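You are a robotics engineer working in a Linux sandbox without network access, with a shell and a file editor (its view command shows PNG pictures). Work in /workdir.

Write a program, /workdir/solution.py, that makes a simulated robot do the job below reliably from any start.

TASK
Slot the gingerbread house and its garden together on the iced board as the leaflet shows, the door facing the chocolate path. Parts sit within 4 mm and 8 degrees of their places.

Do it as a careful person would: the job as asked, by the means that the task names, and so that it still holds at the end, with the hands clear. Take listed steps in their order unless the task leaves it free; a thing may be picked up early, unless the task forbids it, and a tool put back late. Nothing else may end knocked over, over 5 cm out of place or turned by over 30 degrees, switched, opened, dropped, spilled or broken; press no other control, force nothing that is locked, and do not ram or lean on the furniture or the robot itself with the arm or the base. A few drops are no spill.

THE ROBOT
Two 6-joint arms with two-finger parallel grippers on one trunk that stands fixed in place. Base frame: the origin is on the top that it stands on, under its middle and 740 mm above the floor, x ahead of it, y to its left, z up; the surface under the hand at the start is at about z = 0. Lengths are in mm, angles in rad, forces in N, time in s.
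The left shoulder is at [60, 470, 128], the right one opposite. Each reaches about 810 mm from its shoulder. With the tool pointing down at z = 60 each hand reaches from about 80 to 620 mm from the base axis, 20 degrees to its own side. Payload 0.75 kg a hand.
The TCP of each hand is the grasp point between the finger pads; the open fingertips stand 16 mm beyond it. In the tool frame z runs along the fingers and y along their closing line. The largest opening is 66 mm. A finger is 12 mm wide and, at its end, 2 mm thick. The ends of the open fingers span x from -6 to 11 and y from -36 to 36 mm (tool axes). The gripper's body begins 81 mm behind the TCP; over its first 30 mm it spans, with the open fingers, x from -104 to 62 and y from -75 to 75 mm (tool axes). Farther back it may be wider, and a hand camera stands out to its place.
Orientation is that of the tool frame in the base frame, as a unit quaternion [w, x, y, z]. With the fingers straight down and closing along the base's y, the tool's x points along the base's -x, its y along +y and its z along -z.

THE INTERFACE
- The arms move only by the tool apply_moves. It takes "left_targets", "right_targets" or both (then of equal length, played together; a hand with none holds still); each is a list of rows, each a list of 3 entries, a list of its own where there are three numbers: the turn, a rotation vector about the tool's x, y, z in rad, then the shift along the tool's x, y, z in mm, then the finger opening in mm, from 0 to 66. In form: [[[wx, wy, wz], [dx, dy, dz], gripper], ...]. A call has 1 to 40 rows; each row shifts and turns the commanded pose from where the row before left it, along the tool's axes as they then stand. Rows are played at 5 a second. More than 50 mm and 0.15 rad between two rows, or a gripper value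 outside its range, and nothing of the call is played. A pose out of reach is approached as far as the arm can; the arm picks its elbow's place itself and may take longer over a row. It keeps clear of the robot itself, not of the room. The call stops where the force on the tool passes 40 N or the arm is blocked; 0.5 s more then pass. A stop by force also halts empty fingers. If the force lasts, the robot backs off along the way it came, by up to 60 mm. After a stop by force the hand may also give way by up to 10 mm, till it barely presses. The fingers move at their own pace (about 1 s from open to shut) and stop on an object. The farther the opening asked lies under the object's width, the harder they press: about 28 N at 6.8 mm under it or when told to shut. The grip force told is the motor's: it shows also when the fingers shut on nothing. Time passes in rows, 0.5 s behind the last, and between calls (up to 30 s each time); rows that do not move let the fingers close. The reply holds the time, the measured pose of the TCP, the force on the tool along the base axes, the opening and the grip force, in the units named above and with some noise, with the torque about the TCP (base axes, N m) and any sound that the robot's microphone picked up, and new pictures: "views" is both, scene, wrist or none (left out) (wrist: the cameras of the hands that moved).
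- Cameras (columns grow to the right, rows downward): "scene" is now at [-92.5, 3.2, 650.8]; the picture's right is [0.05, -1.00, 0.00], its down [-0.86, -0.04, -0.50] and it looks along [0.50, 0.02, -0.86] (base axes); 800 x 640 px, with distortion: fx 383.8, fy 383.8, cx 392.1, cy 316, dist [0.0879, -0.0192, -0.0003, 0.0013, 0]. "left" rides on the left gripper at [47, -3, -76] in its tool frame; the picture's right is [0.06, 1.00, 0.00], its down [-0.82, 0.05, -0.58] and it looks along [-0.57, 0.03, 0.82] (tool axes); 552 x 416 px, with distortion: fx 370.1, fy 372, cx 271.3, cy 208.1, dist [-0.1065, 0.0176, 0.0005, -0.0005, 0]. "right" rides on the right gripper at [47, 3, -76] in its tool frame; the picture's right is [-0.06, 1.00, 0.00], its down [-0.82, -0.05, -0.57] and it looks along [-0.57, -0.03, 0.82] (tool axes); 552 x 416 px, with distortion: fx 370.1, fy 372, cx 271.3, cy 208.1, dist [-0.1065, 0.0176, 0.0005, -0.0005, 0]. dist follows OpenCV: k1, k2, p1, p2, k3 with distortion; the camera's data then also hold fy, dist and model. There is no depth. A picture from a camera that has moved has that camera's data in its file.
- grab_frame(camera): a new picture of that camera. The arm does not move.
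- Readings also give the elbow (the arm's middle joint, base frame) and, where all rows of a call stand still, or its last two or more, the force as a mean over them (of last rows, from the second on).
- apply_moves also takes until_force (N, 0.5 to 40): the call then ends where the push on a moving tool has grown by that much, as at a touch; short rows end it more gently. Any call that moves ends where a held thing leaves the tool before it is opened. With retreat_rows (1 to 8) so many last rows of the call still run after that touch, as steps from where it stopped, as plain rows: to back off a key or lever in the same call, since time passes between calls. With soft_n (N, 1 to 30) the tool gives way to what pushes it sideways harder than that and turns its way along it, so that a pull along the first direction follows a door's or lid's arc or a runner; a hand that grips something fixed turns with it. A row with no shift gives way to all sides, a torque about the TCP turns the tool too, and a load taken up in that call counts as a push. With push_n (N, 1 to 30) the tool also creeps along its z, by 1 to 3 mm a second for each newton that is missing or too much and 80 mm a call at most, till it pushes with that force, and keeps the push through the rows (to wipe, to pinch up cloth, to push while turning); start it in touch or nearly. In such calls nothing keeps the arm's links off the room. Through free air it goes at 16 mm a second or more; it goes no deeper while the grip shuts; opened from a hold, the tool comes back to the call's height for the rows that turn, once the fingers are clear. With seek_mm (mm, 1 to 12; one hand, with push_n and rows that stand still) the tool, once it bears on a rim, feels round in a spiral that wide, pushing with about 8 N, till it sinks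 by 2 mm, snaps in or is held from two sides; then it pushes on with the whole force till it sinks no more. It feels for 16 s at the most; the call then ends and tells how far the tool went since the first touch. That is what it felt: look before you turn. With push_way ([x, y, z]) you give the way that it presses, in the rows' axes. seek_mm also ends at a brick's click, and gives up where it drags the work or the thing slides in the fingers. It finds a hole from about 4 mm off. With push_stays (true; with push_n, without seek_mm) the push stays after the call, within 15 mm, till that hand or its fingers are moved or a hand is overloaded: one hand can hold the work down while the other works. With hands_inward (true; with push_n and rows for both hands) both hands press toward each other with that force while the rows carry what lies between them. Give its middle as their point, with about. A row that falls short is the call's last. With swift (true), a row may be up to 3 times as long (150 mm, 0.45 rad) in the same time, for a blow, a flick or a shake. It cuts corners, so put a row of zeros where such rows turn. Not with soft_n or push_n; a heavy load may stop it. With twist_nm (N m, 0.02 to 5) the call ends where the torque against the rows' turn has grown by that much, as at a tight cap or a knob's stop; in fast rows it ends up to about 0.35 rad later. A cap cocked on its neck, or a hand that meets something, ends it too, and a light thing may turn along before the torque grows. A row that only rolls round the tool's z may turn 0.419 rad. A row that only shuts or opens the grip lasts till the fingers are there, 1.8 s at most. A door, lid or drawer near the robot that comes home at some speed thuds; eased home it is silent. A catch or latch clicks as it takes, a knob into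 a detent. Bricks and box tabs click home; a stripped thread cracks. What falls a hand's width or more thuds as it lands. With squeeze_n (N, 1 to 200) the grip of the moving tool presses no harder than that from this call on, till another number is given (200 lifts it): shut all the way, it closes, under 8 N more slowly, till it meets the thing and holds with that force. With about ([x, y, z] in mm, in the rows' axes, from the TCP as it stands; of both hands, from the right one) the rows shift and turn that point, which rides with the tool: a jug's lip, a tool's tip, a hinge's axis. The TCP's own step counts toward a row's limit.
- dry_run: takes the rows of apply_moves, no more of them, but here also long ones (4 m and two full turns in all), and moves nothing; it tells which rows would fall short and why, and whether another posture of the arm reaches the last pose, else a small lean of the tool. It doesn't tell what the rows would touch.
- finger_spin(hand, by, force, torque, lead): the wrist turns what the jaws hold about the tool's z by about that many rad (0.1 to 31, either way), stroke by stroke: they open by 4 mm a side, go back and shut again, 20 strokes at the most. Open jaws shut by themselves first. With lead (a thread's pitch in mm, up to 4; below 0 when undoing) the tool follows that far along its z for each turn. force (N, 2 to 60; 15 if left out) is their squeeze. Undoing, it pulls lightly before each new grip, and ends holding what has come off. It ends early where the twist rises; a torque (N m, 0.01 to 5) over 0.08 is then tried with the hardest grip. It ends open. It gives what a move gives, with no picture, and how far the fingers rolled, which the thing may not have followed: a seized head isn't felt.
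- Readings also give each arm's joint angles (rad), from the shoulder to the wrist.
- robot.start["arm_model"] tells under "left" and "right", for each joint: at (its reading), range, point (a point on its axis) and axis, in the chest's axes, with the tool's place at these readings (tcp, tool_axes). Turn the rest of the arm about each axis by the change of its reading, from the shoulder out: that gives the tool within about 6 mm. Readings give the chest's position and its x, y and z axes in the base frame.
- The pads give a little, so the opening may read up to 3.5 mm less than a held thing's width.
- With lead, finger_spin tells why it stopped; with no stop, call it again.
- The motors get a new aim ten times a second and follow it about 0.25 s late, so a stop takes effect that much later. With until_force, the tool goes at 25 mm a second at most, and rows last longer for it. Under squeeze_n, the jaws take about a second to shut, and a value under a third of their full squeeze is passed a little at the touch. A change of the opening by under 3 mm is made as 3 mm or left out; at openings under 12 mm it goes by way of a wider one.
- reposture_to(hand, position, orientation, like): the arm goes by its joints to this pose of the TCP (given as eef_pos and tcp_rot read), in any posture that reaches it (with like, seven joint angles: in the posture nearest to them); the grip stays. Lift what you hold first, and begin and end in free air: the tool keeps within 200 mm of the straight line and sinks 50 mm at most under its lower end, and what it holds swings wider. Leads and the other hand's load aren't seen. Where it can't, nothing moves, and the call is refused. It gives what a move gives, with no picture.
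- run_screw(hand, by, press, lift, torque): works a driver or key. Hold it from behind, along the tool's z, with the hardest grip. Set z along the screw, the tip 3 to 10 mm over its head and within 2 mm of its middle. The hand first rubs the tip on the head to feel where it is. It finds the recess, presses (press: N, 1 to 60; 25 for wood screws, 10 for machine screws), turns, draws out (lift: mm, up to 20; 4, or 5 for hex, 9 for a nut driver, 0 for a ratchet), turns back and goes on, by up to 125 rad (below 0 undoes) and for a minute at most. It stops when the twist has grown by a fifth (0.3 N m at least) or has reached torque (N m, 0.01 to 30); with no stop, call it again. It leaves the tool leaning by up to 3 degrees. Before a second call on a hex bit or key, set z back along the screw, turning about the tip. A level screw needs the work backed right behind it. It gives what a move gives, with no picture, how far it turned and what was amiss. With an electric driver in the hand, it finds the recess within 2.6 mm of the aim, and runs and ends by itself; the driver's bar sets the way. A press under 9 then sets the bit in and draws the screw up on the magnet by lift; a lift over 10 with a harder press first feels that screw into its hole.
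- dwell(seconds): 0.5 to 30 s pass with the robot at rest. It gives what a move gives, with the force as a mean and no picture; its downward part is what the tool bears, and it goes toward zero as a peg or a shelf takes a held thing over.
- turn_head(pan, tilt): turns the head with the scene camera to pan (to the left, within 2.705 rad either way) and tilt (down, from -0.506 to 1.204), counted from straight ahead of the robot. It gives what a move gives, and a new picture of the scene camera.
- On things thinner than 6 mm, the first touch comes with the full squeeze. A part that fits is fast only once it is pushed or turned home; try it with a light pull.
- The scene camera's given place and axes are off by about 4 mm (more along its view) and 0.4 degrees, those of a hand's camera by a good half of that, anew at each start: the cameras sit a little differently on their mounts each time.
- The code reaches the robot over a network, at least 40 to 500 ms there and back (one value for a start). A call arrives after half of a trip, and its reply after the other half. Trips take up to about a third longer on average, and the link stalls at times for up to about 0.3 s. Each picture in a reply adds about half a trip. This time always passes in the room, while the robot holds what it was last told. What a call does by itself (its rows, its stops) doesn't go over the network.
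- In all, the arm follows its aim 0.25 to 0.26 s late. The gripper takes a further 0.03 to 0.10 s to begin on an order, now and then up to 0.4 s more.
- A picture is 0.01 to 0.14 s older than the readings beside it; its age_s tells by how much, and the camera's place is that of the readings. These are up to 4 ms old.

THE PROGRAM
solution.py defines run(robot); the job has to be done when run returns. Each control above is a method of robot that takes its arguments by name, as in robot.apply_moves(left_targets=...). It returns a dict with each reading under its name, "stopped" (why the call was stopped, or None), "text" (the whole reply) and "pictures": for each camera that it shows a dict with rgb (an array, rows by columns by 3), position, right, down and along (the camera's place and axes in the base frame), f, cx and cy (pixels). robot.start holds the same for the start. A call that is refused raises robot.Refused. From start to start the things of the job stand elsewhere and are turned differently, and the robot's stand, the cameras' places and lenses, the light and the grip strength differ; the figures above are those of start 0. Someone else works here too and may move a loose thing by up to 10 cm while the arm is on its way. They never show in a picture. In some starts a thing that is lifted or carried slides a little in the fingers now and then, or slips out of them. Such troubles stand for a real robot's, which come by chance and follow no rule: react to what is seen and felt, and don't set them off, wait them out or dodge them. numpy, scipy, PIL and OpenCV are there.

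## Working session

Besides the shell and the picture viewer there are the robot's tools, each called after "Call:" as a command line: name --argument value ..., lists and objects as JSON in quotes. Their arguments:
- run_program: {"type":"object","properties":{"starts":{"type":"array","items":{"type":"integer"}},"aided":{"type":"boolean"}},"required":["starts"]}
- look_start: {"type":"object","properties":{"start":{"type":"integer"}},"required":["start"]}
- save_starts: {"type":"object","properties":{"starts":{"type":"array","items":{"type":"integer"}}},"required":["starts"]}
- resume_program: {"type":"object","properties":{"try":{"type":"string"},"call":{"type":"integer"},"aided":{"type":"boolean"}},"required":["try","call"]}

Start 0 reads:
t: 0.0
left_eef_pos: [349.7, 58.6, 218.1]
left_tcp_rot: [-0.004, 0.0, 1.0, 0.006]
left_ft_force: [0.3, -0.2, -0.4]
left_moment: [0.0, -0.04, 0.03]
left_finger_gap: 66.0
left_finger_force: 0.0
left_joint angles: [0.958, 0.585, 0.0, 0.742, 0.0, 1.831, 0.956]
left_elbow: [184.0, 294.1, 345.1]
right_eef_pos: [413.4, -412.9, 270.7]
right_tcp_rot: [-0.005, -0.001, 1.0, -0.002]
right_ft_force: [-0.3, -0.3, 0.4]
right_moment: [0.0, -0.03, 0.04]
right_finger_gap: 66.0
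right_finger_force: 0.1
right_joint angles: [0.161, 0.014, 0.0, 1.414, -0.002, 1.728, 0.159]
right_elbow: [123.0, -460.0, 427.1]
chest position: [-0.1, 0.0, 128.0]
chest axes: [[1.0, 0.0, 0.0], [0.0, 1.0, 0.0], [0.0, 0.0, 1.0]]
head pan, tilt: [0.047, 1.044]
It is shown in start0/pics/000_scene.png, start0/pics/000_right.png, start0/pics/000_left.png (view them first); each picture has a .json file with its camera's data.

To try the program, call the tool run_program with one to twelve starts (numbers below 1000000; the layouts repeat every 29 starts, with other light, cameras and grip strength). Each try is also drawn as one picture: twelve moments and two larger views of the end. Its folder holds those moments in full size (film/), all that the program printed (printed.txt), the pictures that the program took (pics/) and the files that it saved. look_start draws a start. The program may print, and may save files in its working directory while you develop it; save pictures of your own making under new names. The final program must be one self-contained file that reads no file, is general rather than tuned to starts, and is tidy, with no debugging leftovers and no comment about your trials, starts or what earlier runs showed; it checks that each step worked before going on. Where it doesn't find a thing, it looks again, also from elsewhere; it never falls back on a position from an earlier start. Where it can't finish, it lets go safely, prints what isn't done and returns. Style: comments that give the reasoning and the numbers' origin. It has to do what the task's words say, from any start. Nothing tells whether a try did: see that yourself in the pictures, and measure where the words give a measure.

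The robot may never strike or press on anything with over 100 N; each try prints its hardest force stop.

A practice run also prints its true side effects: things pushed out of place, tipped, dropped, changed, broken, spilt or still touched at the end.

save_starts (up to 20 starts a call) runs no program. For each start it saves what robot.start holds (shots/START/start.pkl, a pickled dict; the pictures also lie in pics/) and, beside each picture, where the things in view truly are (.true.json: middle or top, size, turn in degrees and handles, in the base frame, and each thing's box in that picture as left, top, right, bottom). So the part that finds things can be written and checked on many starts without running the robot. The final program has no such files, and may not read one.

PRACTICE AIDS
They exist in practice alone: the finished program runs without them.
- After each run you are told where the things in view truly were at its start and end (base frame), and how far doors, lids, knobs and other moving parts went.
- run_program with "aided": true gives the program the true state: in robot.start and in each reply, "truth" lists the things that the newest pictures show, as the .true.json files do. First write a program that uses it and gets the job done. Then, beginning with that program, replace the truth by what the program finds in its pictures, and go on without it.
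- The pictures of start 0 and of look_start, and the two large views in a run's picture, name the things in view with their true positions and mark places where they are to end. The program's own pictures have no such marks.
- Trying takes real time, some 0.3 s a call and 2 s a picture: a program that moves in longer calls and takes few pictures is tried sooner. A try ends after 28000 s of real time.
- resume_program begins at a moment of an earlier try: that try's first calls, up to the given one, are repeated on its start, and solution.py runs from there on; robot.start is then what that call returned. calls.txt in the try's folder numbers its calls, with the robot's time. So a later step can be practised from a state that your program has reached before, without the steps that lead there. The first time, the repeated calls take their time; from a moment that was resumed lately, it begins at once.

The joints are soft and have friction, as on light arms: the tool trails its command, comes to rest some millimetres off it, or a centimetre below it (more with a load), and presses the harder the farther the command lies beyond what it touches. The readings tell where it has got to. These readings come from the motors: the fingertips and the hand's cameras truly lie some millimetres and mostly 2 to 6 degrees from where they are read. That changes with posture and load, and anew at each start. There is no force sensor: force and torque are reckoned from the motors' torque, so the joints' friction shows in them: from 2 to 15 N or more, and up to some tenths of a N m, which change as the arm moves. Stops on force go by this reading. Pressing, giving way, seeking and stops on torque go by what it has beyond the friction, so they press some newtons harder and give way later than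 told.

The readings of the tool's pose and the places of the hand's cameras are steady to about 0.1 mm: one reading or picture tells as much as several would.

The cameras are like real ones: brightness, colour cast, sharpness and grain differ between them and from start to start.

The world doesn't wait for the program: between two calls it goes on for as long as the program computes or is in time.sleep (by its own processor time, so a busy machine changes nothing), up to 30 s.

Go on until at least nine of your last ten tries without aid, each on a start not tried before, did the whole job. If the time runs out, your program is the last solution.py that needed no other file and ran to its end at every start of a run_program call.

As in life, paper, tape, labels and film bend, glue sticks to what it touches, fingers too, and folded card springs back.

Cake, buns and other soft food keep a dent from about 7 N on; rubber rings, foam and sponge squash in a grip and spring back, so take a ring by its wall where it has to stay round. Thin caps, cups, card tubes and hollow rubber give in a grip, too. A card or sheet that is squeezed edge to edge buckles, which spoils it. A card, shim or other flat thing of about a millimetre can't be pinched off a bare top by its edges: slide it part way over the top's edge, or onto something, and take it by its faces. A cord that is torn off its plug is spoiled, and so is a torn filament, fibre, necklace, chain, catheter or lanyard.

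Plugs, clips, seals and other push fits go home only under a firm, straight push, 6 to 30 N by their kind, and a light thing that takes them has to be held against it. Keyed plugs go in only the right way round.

```bash
cd /workdir; ls -laR . | head -50; cat start0/pics/*.json; nproc; python3 -c "import cv2, scipy, numpy; print(cv2.__version__, scipy.__version__, numpy.__version__)"; pip list 2>/dev/null | head -80
```

```text
.:
total 16
drwxr-xr-x  4 agent agent 4096 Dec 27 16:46 .
drwxr-xr-x 22 root  root  4096 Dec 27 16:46 ..
drwxr-xr-x  2 agent agent 4096 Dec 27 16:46 pics
drwxr-xr-x  3 agent agent 4096 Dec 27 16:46 start0

./pics:
total 8
drwxr-xr-x 2 agent agent 4096 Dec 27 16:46 .
drwxr-xr-x 4 agent agent 4096 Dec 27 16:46 ..

./start0:
total 12
drwxr-xr-x 3 agent agent 4096 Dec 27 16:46 .
drwxr-xr-x 4 agent agent 4096 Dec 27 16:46 ..
drwxr-xr-x 2 agent agent 4096 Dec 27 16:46 pics

./start0/pics:
total 1344
drwxr-xr-x 2 agent agent   4096 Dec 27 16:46 .
drwxr-xr-x 3 agent agent   4096 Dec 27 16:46 ..
-rw-r--r-- 1 agent agent    271 Jan  1  1970 000_left.json
-rw-r--r-- 1 agent agent 348815 Jan  1  1970 000_left.png
-rw-r--r-- 1 agent agent    277 Jan  1  1970 000_right.json
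-rw-r--r-- 1 agent agent 357914 Jan  1  1970 000_right.png
-rw-r--r-- 1 agent agent    270 Jan  1  1970 000_scene.json
-rw-r--r-- 1 agent agent 640385 Jan  1  1970 000_scene.png
{"position": [303.5, 53.7, 294.0], "right": [-0.059, 0.9982, 0.0121], "down": [0.8206, 0.0416, 0.5699], "along": [0.5684, 0.0436, -0.8216], "f": 370.1, "cx": 271.3, "cy": 208.1, "fy": 372.0, "dist": [-0.1065, 0.0176, 0.0005, -0.0005, 0], "model": "radial", "age_s": 0.03}{"position": [367.7, -410.1, 346.7], "right": [0.0588, 0.9983, -0.0046], "down": [0.8224, -0.0459, 0.5671], "along": [0.5659, -0.0371, -0.8236], "f": 370.1, "cx": 271.3, "cy": 208.1, "fy": 372.0, "dist": [-0.1065, 0.0176, 0.0005, -0.0005, 0], "model": "radial", "age_s": 0.039}{"position": [-92.5, 3.2, 650.8], "right": [0.0479, -0.9989, 0.0], "down": [-0.863, -0.0413, -0.5035], "along": [0.5029, 0.0241, -0.864], "f": 383.8, "cx": 392.1, "cy": 316.0, "fy": 383.8, "dist": [0.0879, -0.0192, -0.0003, 0.0013, 0], "model": "radial", "age_s": 0.025}2
4.12.0 1.16.1 2.3.5
```

View /workdir/start0/pics/000_scene.png

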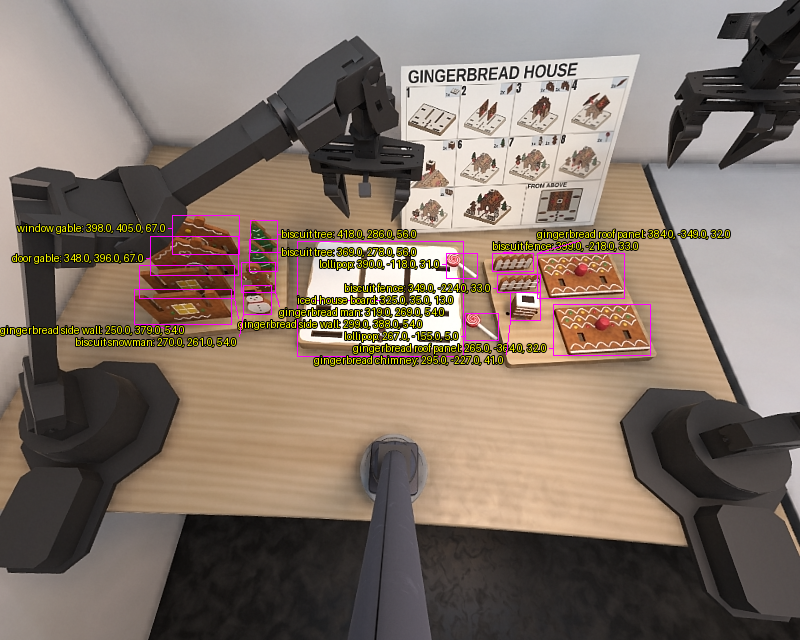

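View /workdir/start0/pics/000_left.png

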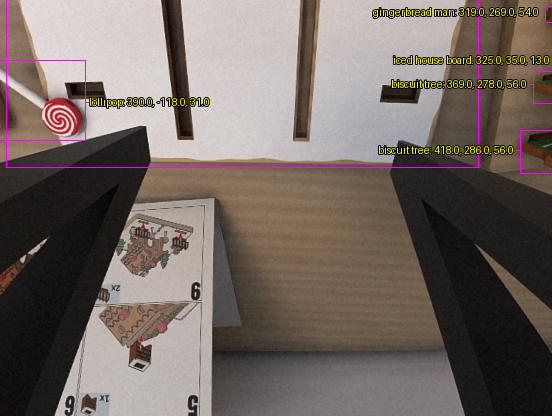

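View /workdir/start0/pics/000_right.png

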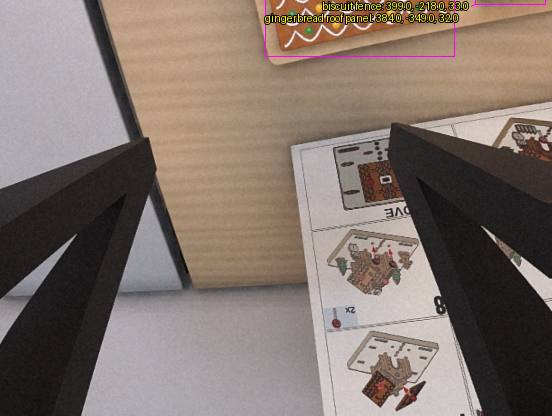

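Call:
save_starts --starts '[0,1,2,3,4,5,6,7,8,9,10,11,12,13,14,15,16,17,18,19]'

```text
shots/0: start.pkl, pics/000_scene.true.json, pics/000_right.true.json, pics/000_left.true.json
shots/1: start.pkl, pics/000_scene.true.json, pics/000_right.true.json, pics/000_left.true.json
shots/2: start.pkl, pics/000_scene.true.json, pics/000_right.true.json, pics/000_left.true.json
shots/3: start.pkl, pics/000_scene.true.json, pics/000_right.true.json, pics/000_left.true.json
shots/4: start.pkl, pics/000_scene.true.json, pics/000_right.true.json, pics/000_left.true.json
shots/5: start.pkl, pics/000_scene.true.json, pics/000_right.true.json, pics/000_left.true.json
shots/6: start.pkl, pics/000_scene.true.json, pics/000_right.true.json, pics/000_left.true.json
shots/7: start.pkl, pics/000_scene.true.json, pics/000_right.true.json, pics/000_left.true.json
shots/8: start.pkl, pics/000_scene.true.json, pics/000_right.true.json, pics/000_left.true.json
shots/9: start.pkl, pics/000_scene.true.json, pics/000_right.true.json, pics/000_left.true.json
shots/10: start.pkl, pics/000_scene.true.json, pics/000_right.true.json, pics/000_left.true.json
shots/11: start.pkl, pics/000_scene.true.json, pics/000_right.true.json, pics/000_left.true.json
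shots/12: start.pkl, pics/000_scene.true.json, pics/000_right.true.json, pics/000_left.true.json
shots/13: start.pkl, pics/000_scene.true.json, pics/000_right.true.json, pics/000_left.true.json
shots/14: start.pkl, pics/000_scene.true.json, pics/000_right.true.json, pics/000_left.true.json
shots/15: start.pkl, pics/000_scene.true.json, pics/000_right.true.json, pics/000_left.true.json
shots/16: start.pkl, pics/000_scene.true.json, pics/000_right.true.json, pics/000_left.true.json
shots/17: start.pkl, pics/000_scene.true.json, pics/000_right.true.json, pics/000_left.true.json
shots/18: start.pkl, pics/000_scene.true.json, pics/000_right.true.json, pics/000_left.true.json
shots/19: start.pkl, pics/000_scene.true.json, pics/000_right.true.json, pics/000_left.true.json
```

Call:
look_start --start 1

```text
t: 0.0
left_eef_pos: [351.5, 48.2, 218.3]
left_tcp_rot: [-0.004, 0.0, 1.0, 0.006]
left_ft_force: [-0.9, -0.2, 0.6]
left_moment: [-0.03, 0.02, 0.04]
left_finger_gap: 66.0
left_finger_force: 0.0
left_joint angles: [0.967, 0.648, 0.0, 0.632, 0.0, 1.878, 0.965]
left_elbow: [190.1, 282.1, 331.9]
right_eef_pos: [292.4, -200.7, 289.0]
right_tcp_rot: [-0.003, -0.001, 1.0, -0.003]
right_ft_force: [0.8, 0.5, 0.5]
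right_moment: [0.0, 0.07, -0.01]
right_finger_gap: 66.0
right_finger_force: 0.0
right_joint angles: [0.859, 0.014, 0.0, 1.351, 0.002, 1.785, 0.857]
right_elbow: [102.0, -422.0, 427.2]
chest position: [0.0, 0.1, 128.1]
chest axes: [[1.0, 0.0004, 0.0], [-0.0004, 1.0, 0.0], [0.0, 0.0, 1.0]]
head pan, tilt: [0.042, 0.829]
pictures: runs/002_start1/pics/000_scene.png, runs/002_start1/pics/000_right.png, runs/002_start1/pics/000_left.png
```

```bash
cd /workdir; cat shots/0/pics/000_scene.true.json; echo; cat shots/0/pics/000_left.true.json; echo; python3 -c "
import pickle
d=pickle.load(open('shots/0/start.pkl','rb'))
for k,v in d.items():
    if k=='pictures':
        for c,p in v.items(): print(c,{a:(b if a!='rgb' else b.shape) for a,b in p.items()})
    else: print(k,':',v)
"; ls shots/0/pics
```

```text
{"time_s": 0.0, "things": [{"name": "iced house board", "centre": [325.0, 35.0, 13.0], "size": [300.0, 240.0, 26.0], "yaw": -90.0, "tilt": 0, "foot_top_z": [0.0, 26.0], "box": [297, 241, 463, 356]}, {"name": "gingerbread side wall", "centre": [299.0, 388.0, 54.0], "size": [124.0, 8.0, 92.0], "yaw": -80.0, "tilt": 0, "foot_top_z": [8.0, 100.0], "box": [139, 265, 234, 298]}, {"name": "door gable", "centre": [348.0, 396.0, 67.0], "size": [130.0, 8.0, 117.0], "yaw": -80.0, "tilt": 0, "foot_top_z": [8.0, 125.0], "box": [150, 236, 238, 275]}, {"name": "gingerbread roof panel", "centre": [265.0, -364.0, 32.0], "size": [92.0, 140.0, 28.0], "yaw": 7.0, "tilt": 0, "foot_top_z": [18.0, 46.0], "box": [553, 304, 650, 355]}, {"name": "biscuit tree", "centre": [418.0, 286.0, 56.0], "size": [52.0, 8.0, 95.0], "yaw": -80.0, "tilt": 0, "foot_top_z": [8.0, 103.0], "box": [250, 220, 277, 252]}, {"name": "biscuit fence", "centre": [399.0, -218.0, 33.0], "size": [72.0, 8.0, 50.0], "yaw": -83.0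, "tilt": 0, "foot_top_z": [8.0, 58.0], "box": [492, 253, 533, 271]}, {"name": "lollipop", "centre": [267.0, -155.0, 5.0], "size": [30.0, 9.0, 73.0], "yaw": 137.0, "tilt": 90, "foot_top_z": [0.0, 9.0], "box": [465, 313, 498, 340]}, {"name": "gingerbread side wall", "centre": [250.0, 379.0, 54.0], "size": [124.0, 8.0, 92.0], "yaw": -80.0, "tilt": 0, "foot_top_z": [8.0, 100.0], "box": [134, 289, 231, 324]}, {"name": "window gable", "centre": [398.0, 405.0, 67.0], "size": [130.0, 8.0, 117.0], "yaw": -80.0, "tilt": 0, "foot_top_z": [8.0, 125.0], "box": [172, 215, 239, 254]}, {"name": "gingerbread roof panel", "centre": [384.0, -349.0, 32.0], "size": [92.0, 140.0, 28.0], "yaw": 7.0, "tilt": 0, "foot_top_z": [18.0, 46.0], "box": [537, 253, 624, 298]}, {"name": "biscuit tree", "centre": [369.0, 278.0, 56.0], "size": [52.0, 8.0, 95.0], "yaw": -80.0, "tilt": 0, "foot_top_z": [8.0, 103.0], "box": [249, 239, 277, 271]}, {"name": "biscuit fence", "centre": [349.0, -224.0, 33.0], "size": [72.0, 8.0, 50.0], "yaw": -83.0, "tilt": 0, "foot_top_z": [8.0, 58.0], "box": [497, 274, 540, 292]}, {"name": "lollipop", "centre": [390.0, -118.0, 31.0], "size": [30.0, 9.0, 73.0], "yaw": 138.0, "tilt": 90, "foot_top_z": [26.0, 35.0], "box": [446, 253, 477, 278]}, {"name": "gingerbread chimney", "centre": [295.0, -227.0, 41.0], "size": [38.0, 28.0, 46.0], "yaw": -94.0, "tilt": 0, "foot_top_z": [18.0, 64.0], "box": [510, 292, 540, 320]}, {"name": "gingerbread man", "centre": [319.0, 269.0, 54.0], "size": [55.0, 8.0, 92.0], "yaw": -80.0, "tilt": 0, "foot_top_z": [8.0, 100.0], "box": [241, 262, 275, 292]}, {"name": "biscuit snowman", "centre": [270.0, 261.0, 54.0], "size": [42.0, 8.0, 91.0], "yaw": -80.0, "tilt": 0, "foot_top_z": [8.0, 99.0], "box": [243, 285, 271, 314]}]}
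{"time_s": 0.0, "things": [{"name": "iced house board", "centre": [325.0, 35.0, 13.0], "size": [300.0, 240.0, 26.0], "yaw": -90.0, "tilt": 0, "foot_top_z": [0.0, 26.0], "box": [6, -14, 478, 167]}, {"name": "gingerbread side wall", "centre": [299.0, 388.0, 54.0], "size": [124.0, 8.0, 92.0], "yaw": -80.0, "tilt": 0, "foot_top_z": [8.0, 100.0]}, {"name": "door gable", "centre": [348.0, 396.0, 67.0], "size": [130.0, 8.0, 117.0], "yaw": -80.0, "tilt": 0, "foot_top_z": [8.0, 125.0]}, {"name": "gingerbread roof panel", "centre": [265.0, -364.0, 32.0], "size": [92.0, 140.0, 28.0], "yaw": 7.0, "tilt": 0, "foot_top_z": [18.0, 46.0]}, {"name": "biscuit tree", "centre": [418.0, 286.0, 56.0], "size": [52.0, 8.0, 95.0], "yaw": -80.0, "tilt": 0, "foot_top_z": [8.0, 103.0], "box": [520, 130, 564, 173]}, {"name": "biscuit fence", "centre": [399.0, -218.0, 33.0], "size": [72.0, 8.0, 50.0], "yaw": -83.0, "tilt": 0, "foot_top_z": [8.0, 58.0]}, {"name": "lollipop", "centre": [267.0, -155.0, 5.0], "size": [30.0, 9.0, 73.0], "yaw": 137.0, "tilt": 90, "foot_top_z": [0.0, 9.0]}, {"name": "gingerbread side wall", "centre": [250.0, 379.0, 54.0], "size": [124.0, 8.0, 92.0], "yaw": -80.0, "tilt": 0, "foot_top_z": [8.0, 100.0]}, {"name": "window gable", "centre": [398.0, 405.0, 67.0], "size": [130.0, 8.0, 117.0], "yaw": -80.0, "tilt": 0, "foot_top_z": [8.0, 125.0]}, {"name": "gingerbread roof panel", "centre": [384.0, -349.0, 32.0], "size": [92.0, 140.0, 28.0], "yaw": 7.0, "tilt": 0, "foot_top_z": [18.0, 46.0]}, {"name": "biscuit tree", "centre": [369.0, 278.0, 56.0], "size": [52.0, 8.0, 95.0], "yaw": -80.0, "tilt": 0, "foot_top_z": [8.0, 103.0], "box": [533, 71, 562, 103]}, {"name": "biscuit fence", "centre": [349.0, -224.0, 33.0], "size": [72.0, 8.0, 50.0], "yaw": -83.0, "tilt": 0, "foot_top_z": [8.0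, 58.0]}, {"name": "lollipop", "centre": [390.0, -118.0, 31.0], "size": [30.0, 9.0, 73.0], "yaw": 138.0, "tilt": 90, "foot_top_z": [26.0, 35.0], "box": [-13, 60, 85, 140]}, {"name": "gingerbread chimney", "centre": [295.0, -227.0, 41.0], "size": [38.0, 28.0, 46.0], "yaw": -94.0, "tilt": 0, "foot_top_z": [18.0, 64.0]}, {"name": "gingerbread man", "centre": [319.0, 269.0, 54.0], "size": [55.0, 8.0, 92.0], "yaw": -80.0, "tilt": 0, "foot_top_z": [8.0, 100.0], "box": [545, 6, 557, 22]}, {"name": "biscuit snowman", "centre": [270.0, 261.0, 54.0], "size": [42.0, 8.0, 91.0], "yaw": -80.0, "tilt": 0, "foot_top_z": [8.0, 99.0]}]}
stopped : None
text : t: 0.0
left_eef_pos: [349.7, 58.6, 218.1]
left_tcp_rot: [-0.004, 0.0, 1.0, 0.006]
left_ft_force: [0.3, -0.2, -0.4]
left_moment: [0.0, -0.04, 0.03]
left_finger_gap: 66.0
left_finger_force: 0.0
left_joint angles: [0.958, 0.585, 0.0, 0.742, 0.0, 1.831, 0.956]
left_elbow: [184.0, 294.1, 345.1]
right_eef_pos: [413.4, -412.9, 270.7]
right_tcp_rot: [-0.005, -0.001, 1.0, -0.002]
right_ft_force: [-0.3, -0.3, 0.4]
right_moment: [0.0, -0.03, 0.04]
right_finger_gap: 66.0
right_finger_force: 0.1
right_joint angles: [0.161, 0.014, 0.0, 1.414, -0.002, 1.728, 0.159]
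right_elbow: [123.0, -460.0, 427.1]
chest position: [-0.1, 0.0, 128.0]
chest axes: [[1.0, 0.0, 0.0], [0.0, 1.0, 0.0], [0.0, 0.0, 1.0]]
head pan, tilt: [0.047, 1.044]
t : 0.0
left_eef_pos : [349.7, 58.6, 218.1]
left_tcp_rot : [-0.004, 0.0, 1.0, 0.006]
left_ft_force : [0.3, -0.2, -0.4]
left_moment : [0.0, -0.04, 0.03]
left_finger_gap : 66.0
left_finger_force : 0.0
left_joint angles : [0.958, 0.585, 0.0, 0.742, 0.0, 1.831, 0.956]
left_elbow : [184.0, 294.1, 345.1]
right_eef_pos : [413.4, -412.9, 270.7]
right_tcp_rot : [-0.005, -0.001, 1.0, -0.002]
right_ft_force : [-0.3, -0.3, 0.4]
right_moment : [0.0, -0.03, 0.04]
right_finger_gap : 66.0
right_finger_force : 0.1
right_joint angles : [0.161, 0.014, 0.0, 1.414, -0.002, 1.728, 0.159]
right_elbow : [123.0, -460.0, 427.1]
chest position : [-0.1, 0.0, 128.0]
chest axes : [[1.0, 0.0, 0.0], [0.0, 1.0, 0.0], [0.0, 0.0, 1.0]]
head pan, tilt : [0.047, 1.044]
scene {'position': array([-92.5,   3.2, 650.8]), 'right': array([ 0.0479, -0.9989,  0.    ]), 'down': array([-0.863 , -0.0413, -0.5035]), 'along': array([ 0.5029,  0.0241, -0.864 ]), 'f': 383.8, 'cx': 392.1, 'cy': 316.0, 'fy': 383.8, 'dist': array([ 0.0879, -0.0192, -0.0003,  0.0013,  0.    ]), 'model': 'radial', 'age_s': 0.025, 'rgb': (640, 800, 3)}
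right {'position': array([ 367.7, -410.1,  346.7]), 'right': array([ 0.0588,  0.9983, -0.0046]), 'down': array([ 0.8224, -0.0459,  0.5671]), 'along': array([ 0.5659, -0.0371, -0.8236]), 'f': 370.1, 'cx': 271.3, 'cy': 208.1, 'fy': 372.0, 'dist': array([-0.1065,  0.0176,  0.0005, -0.0005,  0.    ]), 'model': 'radial', 'age_s': 0.039, 'rgb': (416, 552, 3)}
left {'position': array([303.5,  53.7, 294. ]), 'right': array([-0.059 ,  0.9982,  0.0121]), 'down': array([0.8206, 0.0416, 0.5699]), 'along': array([ 0.5684,  0.0436, -0.8216]), 'f': 370.1, 'cx': 271.3, 'cy': 208.1, 'fy': 372.0, 'dist': array([-0.1065,  0.0176,  0.0005, -0.0005,  0.    ]), 'model': 'radial', 'age_s': 0.03, 'rgb': (416, 552, 3)}
arm_model : {'left': {'at': [0.95749, 0.58416, 0.0, 0.74229, 0.00017, 1.83085, 0.95609], 'range': [[-3.05433, 3.05433], [-1.81514, 1.22173], [0.0, 0.0], [0.03491, 3.10669], [-3.05433, 3.05433], [-1.8326, 2.19911], [-3.05433, 3.05433]], 'point': [[60.0, 470.0, -48.0], [60.0, 470.0, 0.0], [60.0, 470.0, 0.0], [183.8, 294.1, 217.5], [295.5, 135.4, 265.8], [351.4, 56.0, 290.0], [350.4, 57.4, 185.3]], 'axis': [[0.0, 0.0, -1.0], [0.8178, 0.5756, 0.0], [0.0, 0.0, 0.0], [0.8178, 0.5756, 0.0], [-0.5585, 0.7935, -0.2419], [0.8178, 0.5755, -0.0001], [0.0092, -0.0128, 0.9999]], 'slides': [False, False, False, False, False, False, False], 'tcp': [349.6, 58.6, 90.3], 'tool_axes': [[-1.0, 0.0007, 0.0084], [0.0008, 0.9999, 0.0128], [-0.0084, 0.0128, -0.9999]]}, 'right': {'at': [0.16092, 0.01309, 0.0, 1.41302, -0.00105, 1.72753, 0.159], 'range': [[-3.05433, 3.05433], [-1.81514, 1.22173], [0.0, 0.0], [0.03491, 3.10669], [-3.05433, 3.05433], [-1.8326, 2.19911], [-3.05433, 3.05433]], 'point': [[60.0, -470.0, -48.0], [60.0, -470.0, 0.0], [60.0, -470.0, 0.0], [122.7, -459.8, 299.2], [318.0, -428.1, 328.1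], [415.7, -412.2, 342.5], [414.5, -412.6, 237.7]], 'axis': [[0.0, 0.0, 1.0], [-0.1603, 0.9871, 0.0], [0.0, 0.0, 0.0], [-0.1603, 0.9871, 0.0], [0.9768, 0.1586, 0.1442], [-0.1601, 0.9871, -0.0011], [-0.0118, -0.003, -0.9999]], 'slides': [False, False, False, False, False, False, False], 'tcp': [413.4, -412.9, 142.7], 'tool_axes': [[-0.9999, -0.001, 0.011], [-0.001, 1.0, -0.003], [-0.011, -0.003, -0.9999]]}}
000_left.json
000_left.png
000_left.true.json
000_right.json
000_right.png
000_right.true.json
000_scene.json
000_scene.png
000_scene.true.json
```

View /workdir/runs/002_start1/pics/000_scene.png

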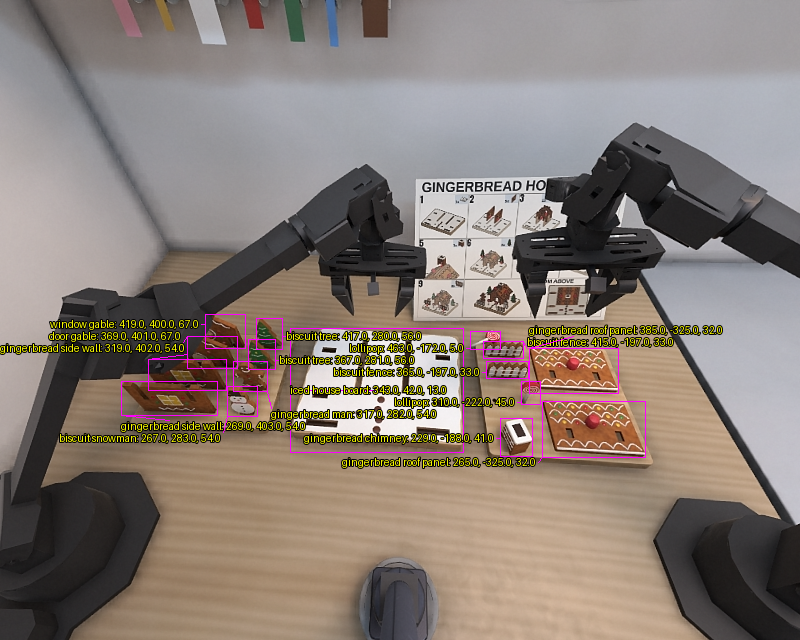

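Call:
save_starts --starts '[20,21,22,23,24,25,26,27,28,29,30,31,32,33,34,35,36,37,38,39]'

```text
shots/20: start.pkl, pics/000_scene.true.json, pics/000_right.true.json, pics/000_left.true.json
shots/21: start.pkl, pics/000_scene.true.json, pics/000_right.true.json, pics/000_left.true.json
shots/22: start.pkl, pics/000_scene.true.json, pics/000_right.true.json, pics/000_left.true.json
shots/23: start.pkl, pics/000_scene.true.json, pics/000_right.true.json, pics/000_left.true.json
shots/24: start.pkl, pics/000_scene.true.json, pics/000_right.true.json, pics/000_left.true.json
shots/25: start.pkl, pics/000_scene.true.json, pics/000_right.true.json, pics/000_left.true.json
shots/26: start.pkl, pics/000_scene.true.json, pics/000_right.true.json, pics/000_left.true.json
shots/27: start.pkl, pics/000_scene.true.json, pics/000_right.true.json, pics/000_left.true.json
shots/28: start.pkl, pics/000_scene.true.json, pics/000_right.true.json, pics/000_left.true.json
shots/29: start.pkl, pics/000_scene.true.json, pics/000_right.true.json, pics/000_left.true.json
shots/30: start.pkl, pics/000_scene.true.json, pics/000_right.true.json, pics/000_left.true.json
shots/31: start.pkl, pics/000_scene.true.json, pics/000_right.true.json, pics/000_left.true.json
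shots/32: start.pkl, pics/000_scene.true.json, pics/000_right.true.json, pics/000_left.true.json
shots/33: start.pkl, pics/000_scene.true.json, pics/000_right.true.json, pics/000_left.true.json
shots/34: start.pkl, pics/000_scene.true.json, pics/000_right.true.json, pics/000_left.true.json
shots/35: start.pkl, pics/000_scene.true.json, pics/000_right.true.json, pics/000_left.true.json
shots/36: start.pkl, pics/000_scene.true.json, pics/000_right.true.json, pics/000_left.true.json
shots/37: start.pkl, pics/000_scene.true.json, pics/000_right.true.json, pics/000_left.true.json
shots/38: start.pkl, pics/000_scene.true.json, pics/000_right.true.json, pics/000_left.true.json
shots/39: start.pkl, pics/000_scene.true.json, pics/000_right.true.json, pics/000_left.true.json
```

```bash
cd /workdir; mkdir -p tmp; cat > tmp/a.py <<'E'
import json,pickle,numpy as np,cv2
for s in range(31):
    t=json.load(open(f'shots/{s}/pics/000_scene.true.json'))['things']
    d=pickle.load(open(f'shots/{s}/start.pkl','rb'))
    print(s,d['left_eef_pos'],d['right_eef_pos'],d['head pan, tilt'], np.round(d['pictures']['scene']['position']), d['pictures']['scene']['f'])
    o=[]
    for x in t:
        n=x['name'].replace('gingerbread ','').replace('biscuit ','')
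        o.append(f"{n[:5]}({x['centre'][0]:.0f},{x['centre'][1]:.0f},{x['centre'][2]:.0f};{x['yaw']:.0f})")
    if s<12: print('   ',' '.join(o))
E
python3 tmp/a.py
python3 - <<'E'
import pickle,cv2,numpy as np
ims=[]
for s in range(12):
    d=pickle.load(open(f'/workdir/shots/{s}/start.pkl','rb'))
    ims.append(cv2.resize(d['pictures']['scene']['rgb'][...,::-1],(500,400),interpolation=cv2.INTER_AREA))
cv2.imwrite('/workdir/tmp/m.png',np.vstack([np.hstack(ims[i*4:i*4+4]) for i in range(3)]))
E
```

```text
0 [349.7, 58.6, 218.1] [413.4, -412.9, 270.7] [0.047, 1.044] [-92.   3. 651.] 383.8
    iced (325,35,13;-90) side (299,388,54;-80) door (348,396,67;-80) roof (265,-364,32;7) tree(418,286,56;-80) fence(399,-218,33;-83) lolli(267,-155,5;137) side (250,379,54;-80) windo(398,405,67;-80) roof (384,-349,32;7) tree(369,278,56;-80) fence(349,-224,33;-83) lolli(390,-118,31;138) chimn(295,-227,41;-94) man(319,269,54;-80) snowm(270,261,54;-80)
1 [351.5, 48.2, 218.3] [292.4, -200.7, 289.0] [0.042, 0.829] [-80.   3. 667.] 389.6
    iced (343,42,13;-92) side (319,402,54;-91) door (369,401,67;-91) roof (265,-325,32;0) tree(417,280,56;-91) fence(415,-197,33;-90) lolli(463,-172,5;32) side (269,403,54;-91) windo(419,400,67;-91) roof (385,-325,32;0) tree(367,281,56;-91) fence(365,-197,33;-90) lolli(310,-222,45;-90) chimn(229,-188,41;16) man(317,282,54;-91) snowm(267,283,54;-91)
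2 [350.5, 55.9, 218.4] [331.4, -255.7, 274.6] [0.047, 1.026] [-91.   3. 652.] 341.5
    iced (325,37,13;-89) side (319,385,54;-87) door (369,387,67;-87) roof (265,-325,32;0) tree(425,270,56;-87) fence(415,-197,33;-90) lolli(454,-167,5;19) side (269,382,54;-87) windo(419,390,67;-87) roof (385,-325,32;0) tree(375,268,56;-87) fence(365,-197,33;-90) lolli(484,-205,5;-32) chimn(245,-195,41;-90) man(325,265,54;-87) snowm(275,262,54;-87)
3 [396.2, 470.3, 272.1] [319.6, -339.9, 277.0] [0.016, 0.82] [-80.   1. 667.] 345.8
    iced (347,32,13;83) side (337,394,54;-92) door (387,393,67;-92) roof (268,-385,32;3) tree(434,272,56;-92) fence(411,-250,33;-87) lolli(305,-227,45;-87) side (287,396,54;-92) windo(437,392,67;-92) roof (415,-404,32;178) tree(384,273,56;-92) fence(361,-253,33;-87) lolli(308,-280,45;-87) chimn(256,-228,41;-77) man(334,274,54;-92) snowm(284,276,54;-92)
4 [289.5, 16.3, 218.9] [319.9, -270.1, 250.7] [0.108, 0.812] [-80.   9. 668.] 286.3
    iced (329,42,13;-89) side (329,401,54;-93) door (379,398,67;-93) roof (267,-322,32;4) tree(422,275,56;-93) fence(409,-184,33;-86) lolli(463,-125,5;146) side (279,403,54;-93) windo(428,395,67;-93) roof (391,-359,32;3) tree(372,278,56;-93) fence(359,-188,33;-86) lolli(305,-216,45;-86) chimn(259,-212,41;-37) man(322,281,54;-93) snowm(272,284,54;-93)
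5 [290.0, 8.0, 218.6] [338.9, -285.9, 274.8] [0.04, 0.97] [-88.   3. 656.] 403.5
    iced (334,46,13;-91) side (330,389,54;-92) door (380,387,67;-92) roof (265,-325,32;0) tree(425,265,56;-92) fence(415,-197,33;-90) lolli(326,-120,27;-39) side (280,391,54;-92) windo(430,385,67;-92) roof (412,-375,32;162) tree(375,267,56;-92) fence(365,-197,33;-90) lolli(472,-221,5;-28) chimn(216,-176,41;95) man(325,269,54;-92) snowm(275,271,54;-92)
6 [395.6, 469.5, 204.1] [274.1, -316.4, 326.6] [-0.016, 0.976] [-88.  -1. 656.] 317.2
    iced (325,35,13;-90) side (329,405,54;-95) door (379,401,67;-95) roof (270,-384,32;11) tree(418,277,56;-95) fence(394,-231,33;-79) lolli(243,-173,5;-30) side (279,410,54;-95) windo(428,397,67;-95) roof (388,-362,32;11) tree(368,282,56;-95) fence(345,-240,33;-79) lolli(295,-275,45;-79) chimn(286,-220,41;-75) man(318,286,54;-95) snowm(268,290,54;-95)
7 [290.3, 13.4, 219.4] [304.3, -287.3, 346.8] [0.108, 0.984] [-89.   8. 655.] 338.7
    iced (315,-4,13;-1) side (313,364,54;-98) door (363,357,67;-98) roof (265,-325,32;0) tree(397,232,56;-98) fence(415,-197,33;-90) lolli(310,-169,45;-90) side (264,370,54;-98) windo(412,351,67;-98) roof (385,-325,32;0) tree(347,238,56;-98) fence(365,-197,33;-90) lolli(268,-135,11;-119) chimn(483,-150,19;9) man(297,245,54;-98) snowm(248,251,54;-98)
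8 [352.5, 41.4, 219.6] [300.4, -291.7, 333.7] [0.002, 0.972] [-88.   0. 656.] 349.3
    iced (276,38,13;-5) side (323,375,54;-88) door (373,377,67;-88) roof (265,-325,32;0) tree(428,259,56;-88) fence(415,-197,33;-90) lolli(310,-169,45;-90) side (273,373,54;-88) windo(423,379,67;-88) roof (394,-343,32;2) tree(378,257,56;-88) fence(365,-197,33;-90) lolli(489,-209,5;-38) chimn(272,-159,41;-102) man(328,255,54;-88) snowm(278,253,54;-88)
9 [352.5, 37.4, 217.8] [288.5, -205.3, 284.8] [0.033, 0.843] [-81.   3. 666.] 341.3
    iced (329,41,13;-94) side (324,395,54;-83) door (373,401,67;-83) roof (265,-325,32;0) tree(437,287,56;-83) fence(415,-197,33;-90) lolli(461,-252,5;3) side (274,389,54;-83) windo(423,407,67;-83) roof (401,-369,32;-23) tree(387,282,56;-83) fence(365,-197,33;-90) lolli(324,-131,5;106) chimn(459,-171,23;-94) man(337,276,54;-83) snowm(288,270,54;-83)
10 [309.8, 563.0, 211.5] [269.7, -319.7, 335.5] [0.026, 0.929] [-85.   2. 659.] 386.4
    iced (303,45,13;-92) side (260,411,54;-88) door (310,412,67;-88) roof (223,-383,32;13) tree(363,294,56;-88) fence(340,-225,33;-77) lolli(269,-121,5;93) side (210,409,54;-88) windo(360,414,67;-88) roof (340,-356,32;13) tree(313,292,56;-88) fence(291,-236,33;-77) lolli(244,-273,45;-77) chimn(386,-207,23;123) man(263,291,54;-88) snowm(213,289,54;-88)
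11 [289.4, 14.2, 218.0] [353.4, -301.2, 262.4] [0.096, 0.99] [-89.   7. 654.] 323.8
    iced (320,45,13;-86) side (299,396,54;-86) door (349,399,67;-86) roof (265,-325,32;0) tree(407,282,56;-86) fence(415,-197,33;-90) lolli(284,-133,5;106) side (249,392,54;-86) windo(399,402,67;-86) roof (385,-325,32;0) tree(357,279,56;-86) fence(365,-197,33;-90) lolli(467,-259,5;6) chimn(489,-132,19;-138) man(307,276,54;-86) snowm(257,273,54;-86)
12 [346.6, 74.8, 217.7] [339.1, -245.6, 244.2] [0.075, 0.983] [-89.   5. 655.] 338.6
13 [290.0, 11.7, 218.0] [297.4, -294.9, 339.0] [0.098, 0.888] [-83.   8. 662.] 354.0
14 [395.6, 471.4, 204.4] [357.1, -390.9, 307.2] [-0.016, 0.955] [-87.  -1. 657.] 386.8
15 [281.7, 70.3, 270.1] [294.1, -198.5, 303.6] [0.091, 1.038] [-92.   6. 651.] 366.7
16 [396.4, 469.6, 259.4] [371.1, -380.3, 264.0] [0.101, 1.112] [-98.   6. 646.] 365.9
17 [352.6, 39.6, 218.4] [327.8, -260.0, 286.2] [-0.016, 0.833] [-80.  -1. 666.] 318.1
18 [289.3, 15.4, 219.9] [391.7, -363.7, 222.5] [0.106, 1.066] [-94.   7. 648.] 288.3
19 [290.3, 8.1, 219.3] [359.7, -312.6, 285.4] [0.115, 1.018] [-91.   8. 652.] 331.1
20 [350.2, 54.3, 218.3] [268.5, -231.6, 320.7] [0.143, 0.984] [-89.  10. 655.] 303.4
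21 [289.7, 19.9, 218.7] [325.7, -262.5, 283.5] [0.129, 0.857] [-82.  10. 664.] 304.0
22 [290.3, 7.0, 218.1] [304.8, -286.2, 318.7] [0.087, 1.045] [-93.   6. 651.] 376.3
23 [290.0, -1.0, 218.6] [380.3, -316.5, 221.2] [0.138, 1.152] [-101.    8.  644.] 287.1
24 [351.3, 47.6, 217.7] [358.6, -401.1, 296.8] [0.024, 1.129] [-98.   2. 645.] 391.1
25 [290.0, 7.5, 219.5] [398.0, -345.4, 221.7] [0.045, 1.033] [-92.   3. 651.] 322.1
26 [348.8, 63.9, 218.5] [354.4, -348.4, 281.8] [0.056, 1.052] [-93.   4. 650.] 397.5
27 [289.3, 21.1, 219.3] [365.2, -321.8, 254.8] [0.089, 0.927] [-86.   7. 659.] 365.0
28 [290.1, 13.4, 220.1] [405.3, -309.2, 221.3] [0.037, 0.833] [-80.   3. 666.] 304.6
29 [290.2, -1.4, 217.9] [283.3, -212.6, 297.8] [-0.009, 0.932] [-86.  -1. 659.] 291.0
30 [347.1, 73.7, 218.7] [368.8, -345.2, 296.3] [0.028, 0.888] [-83.   2. 662.] 336.2
```

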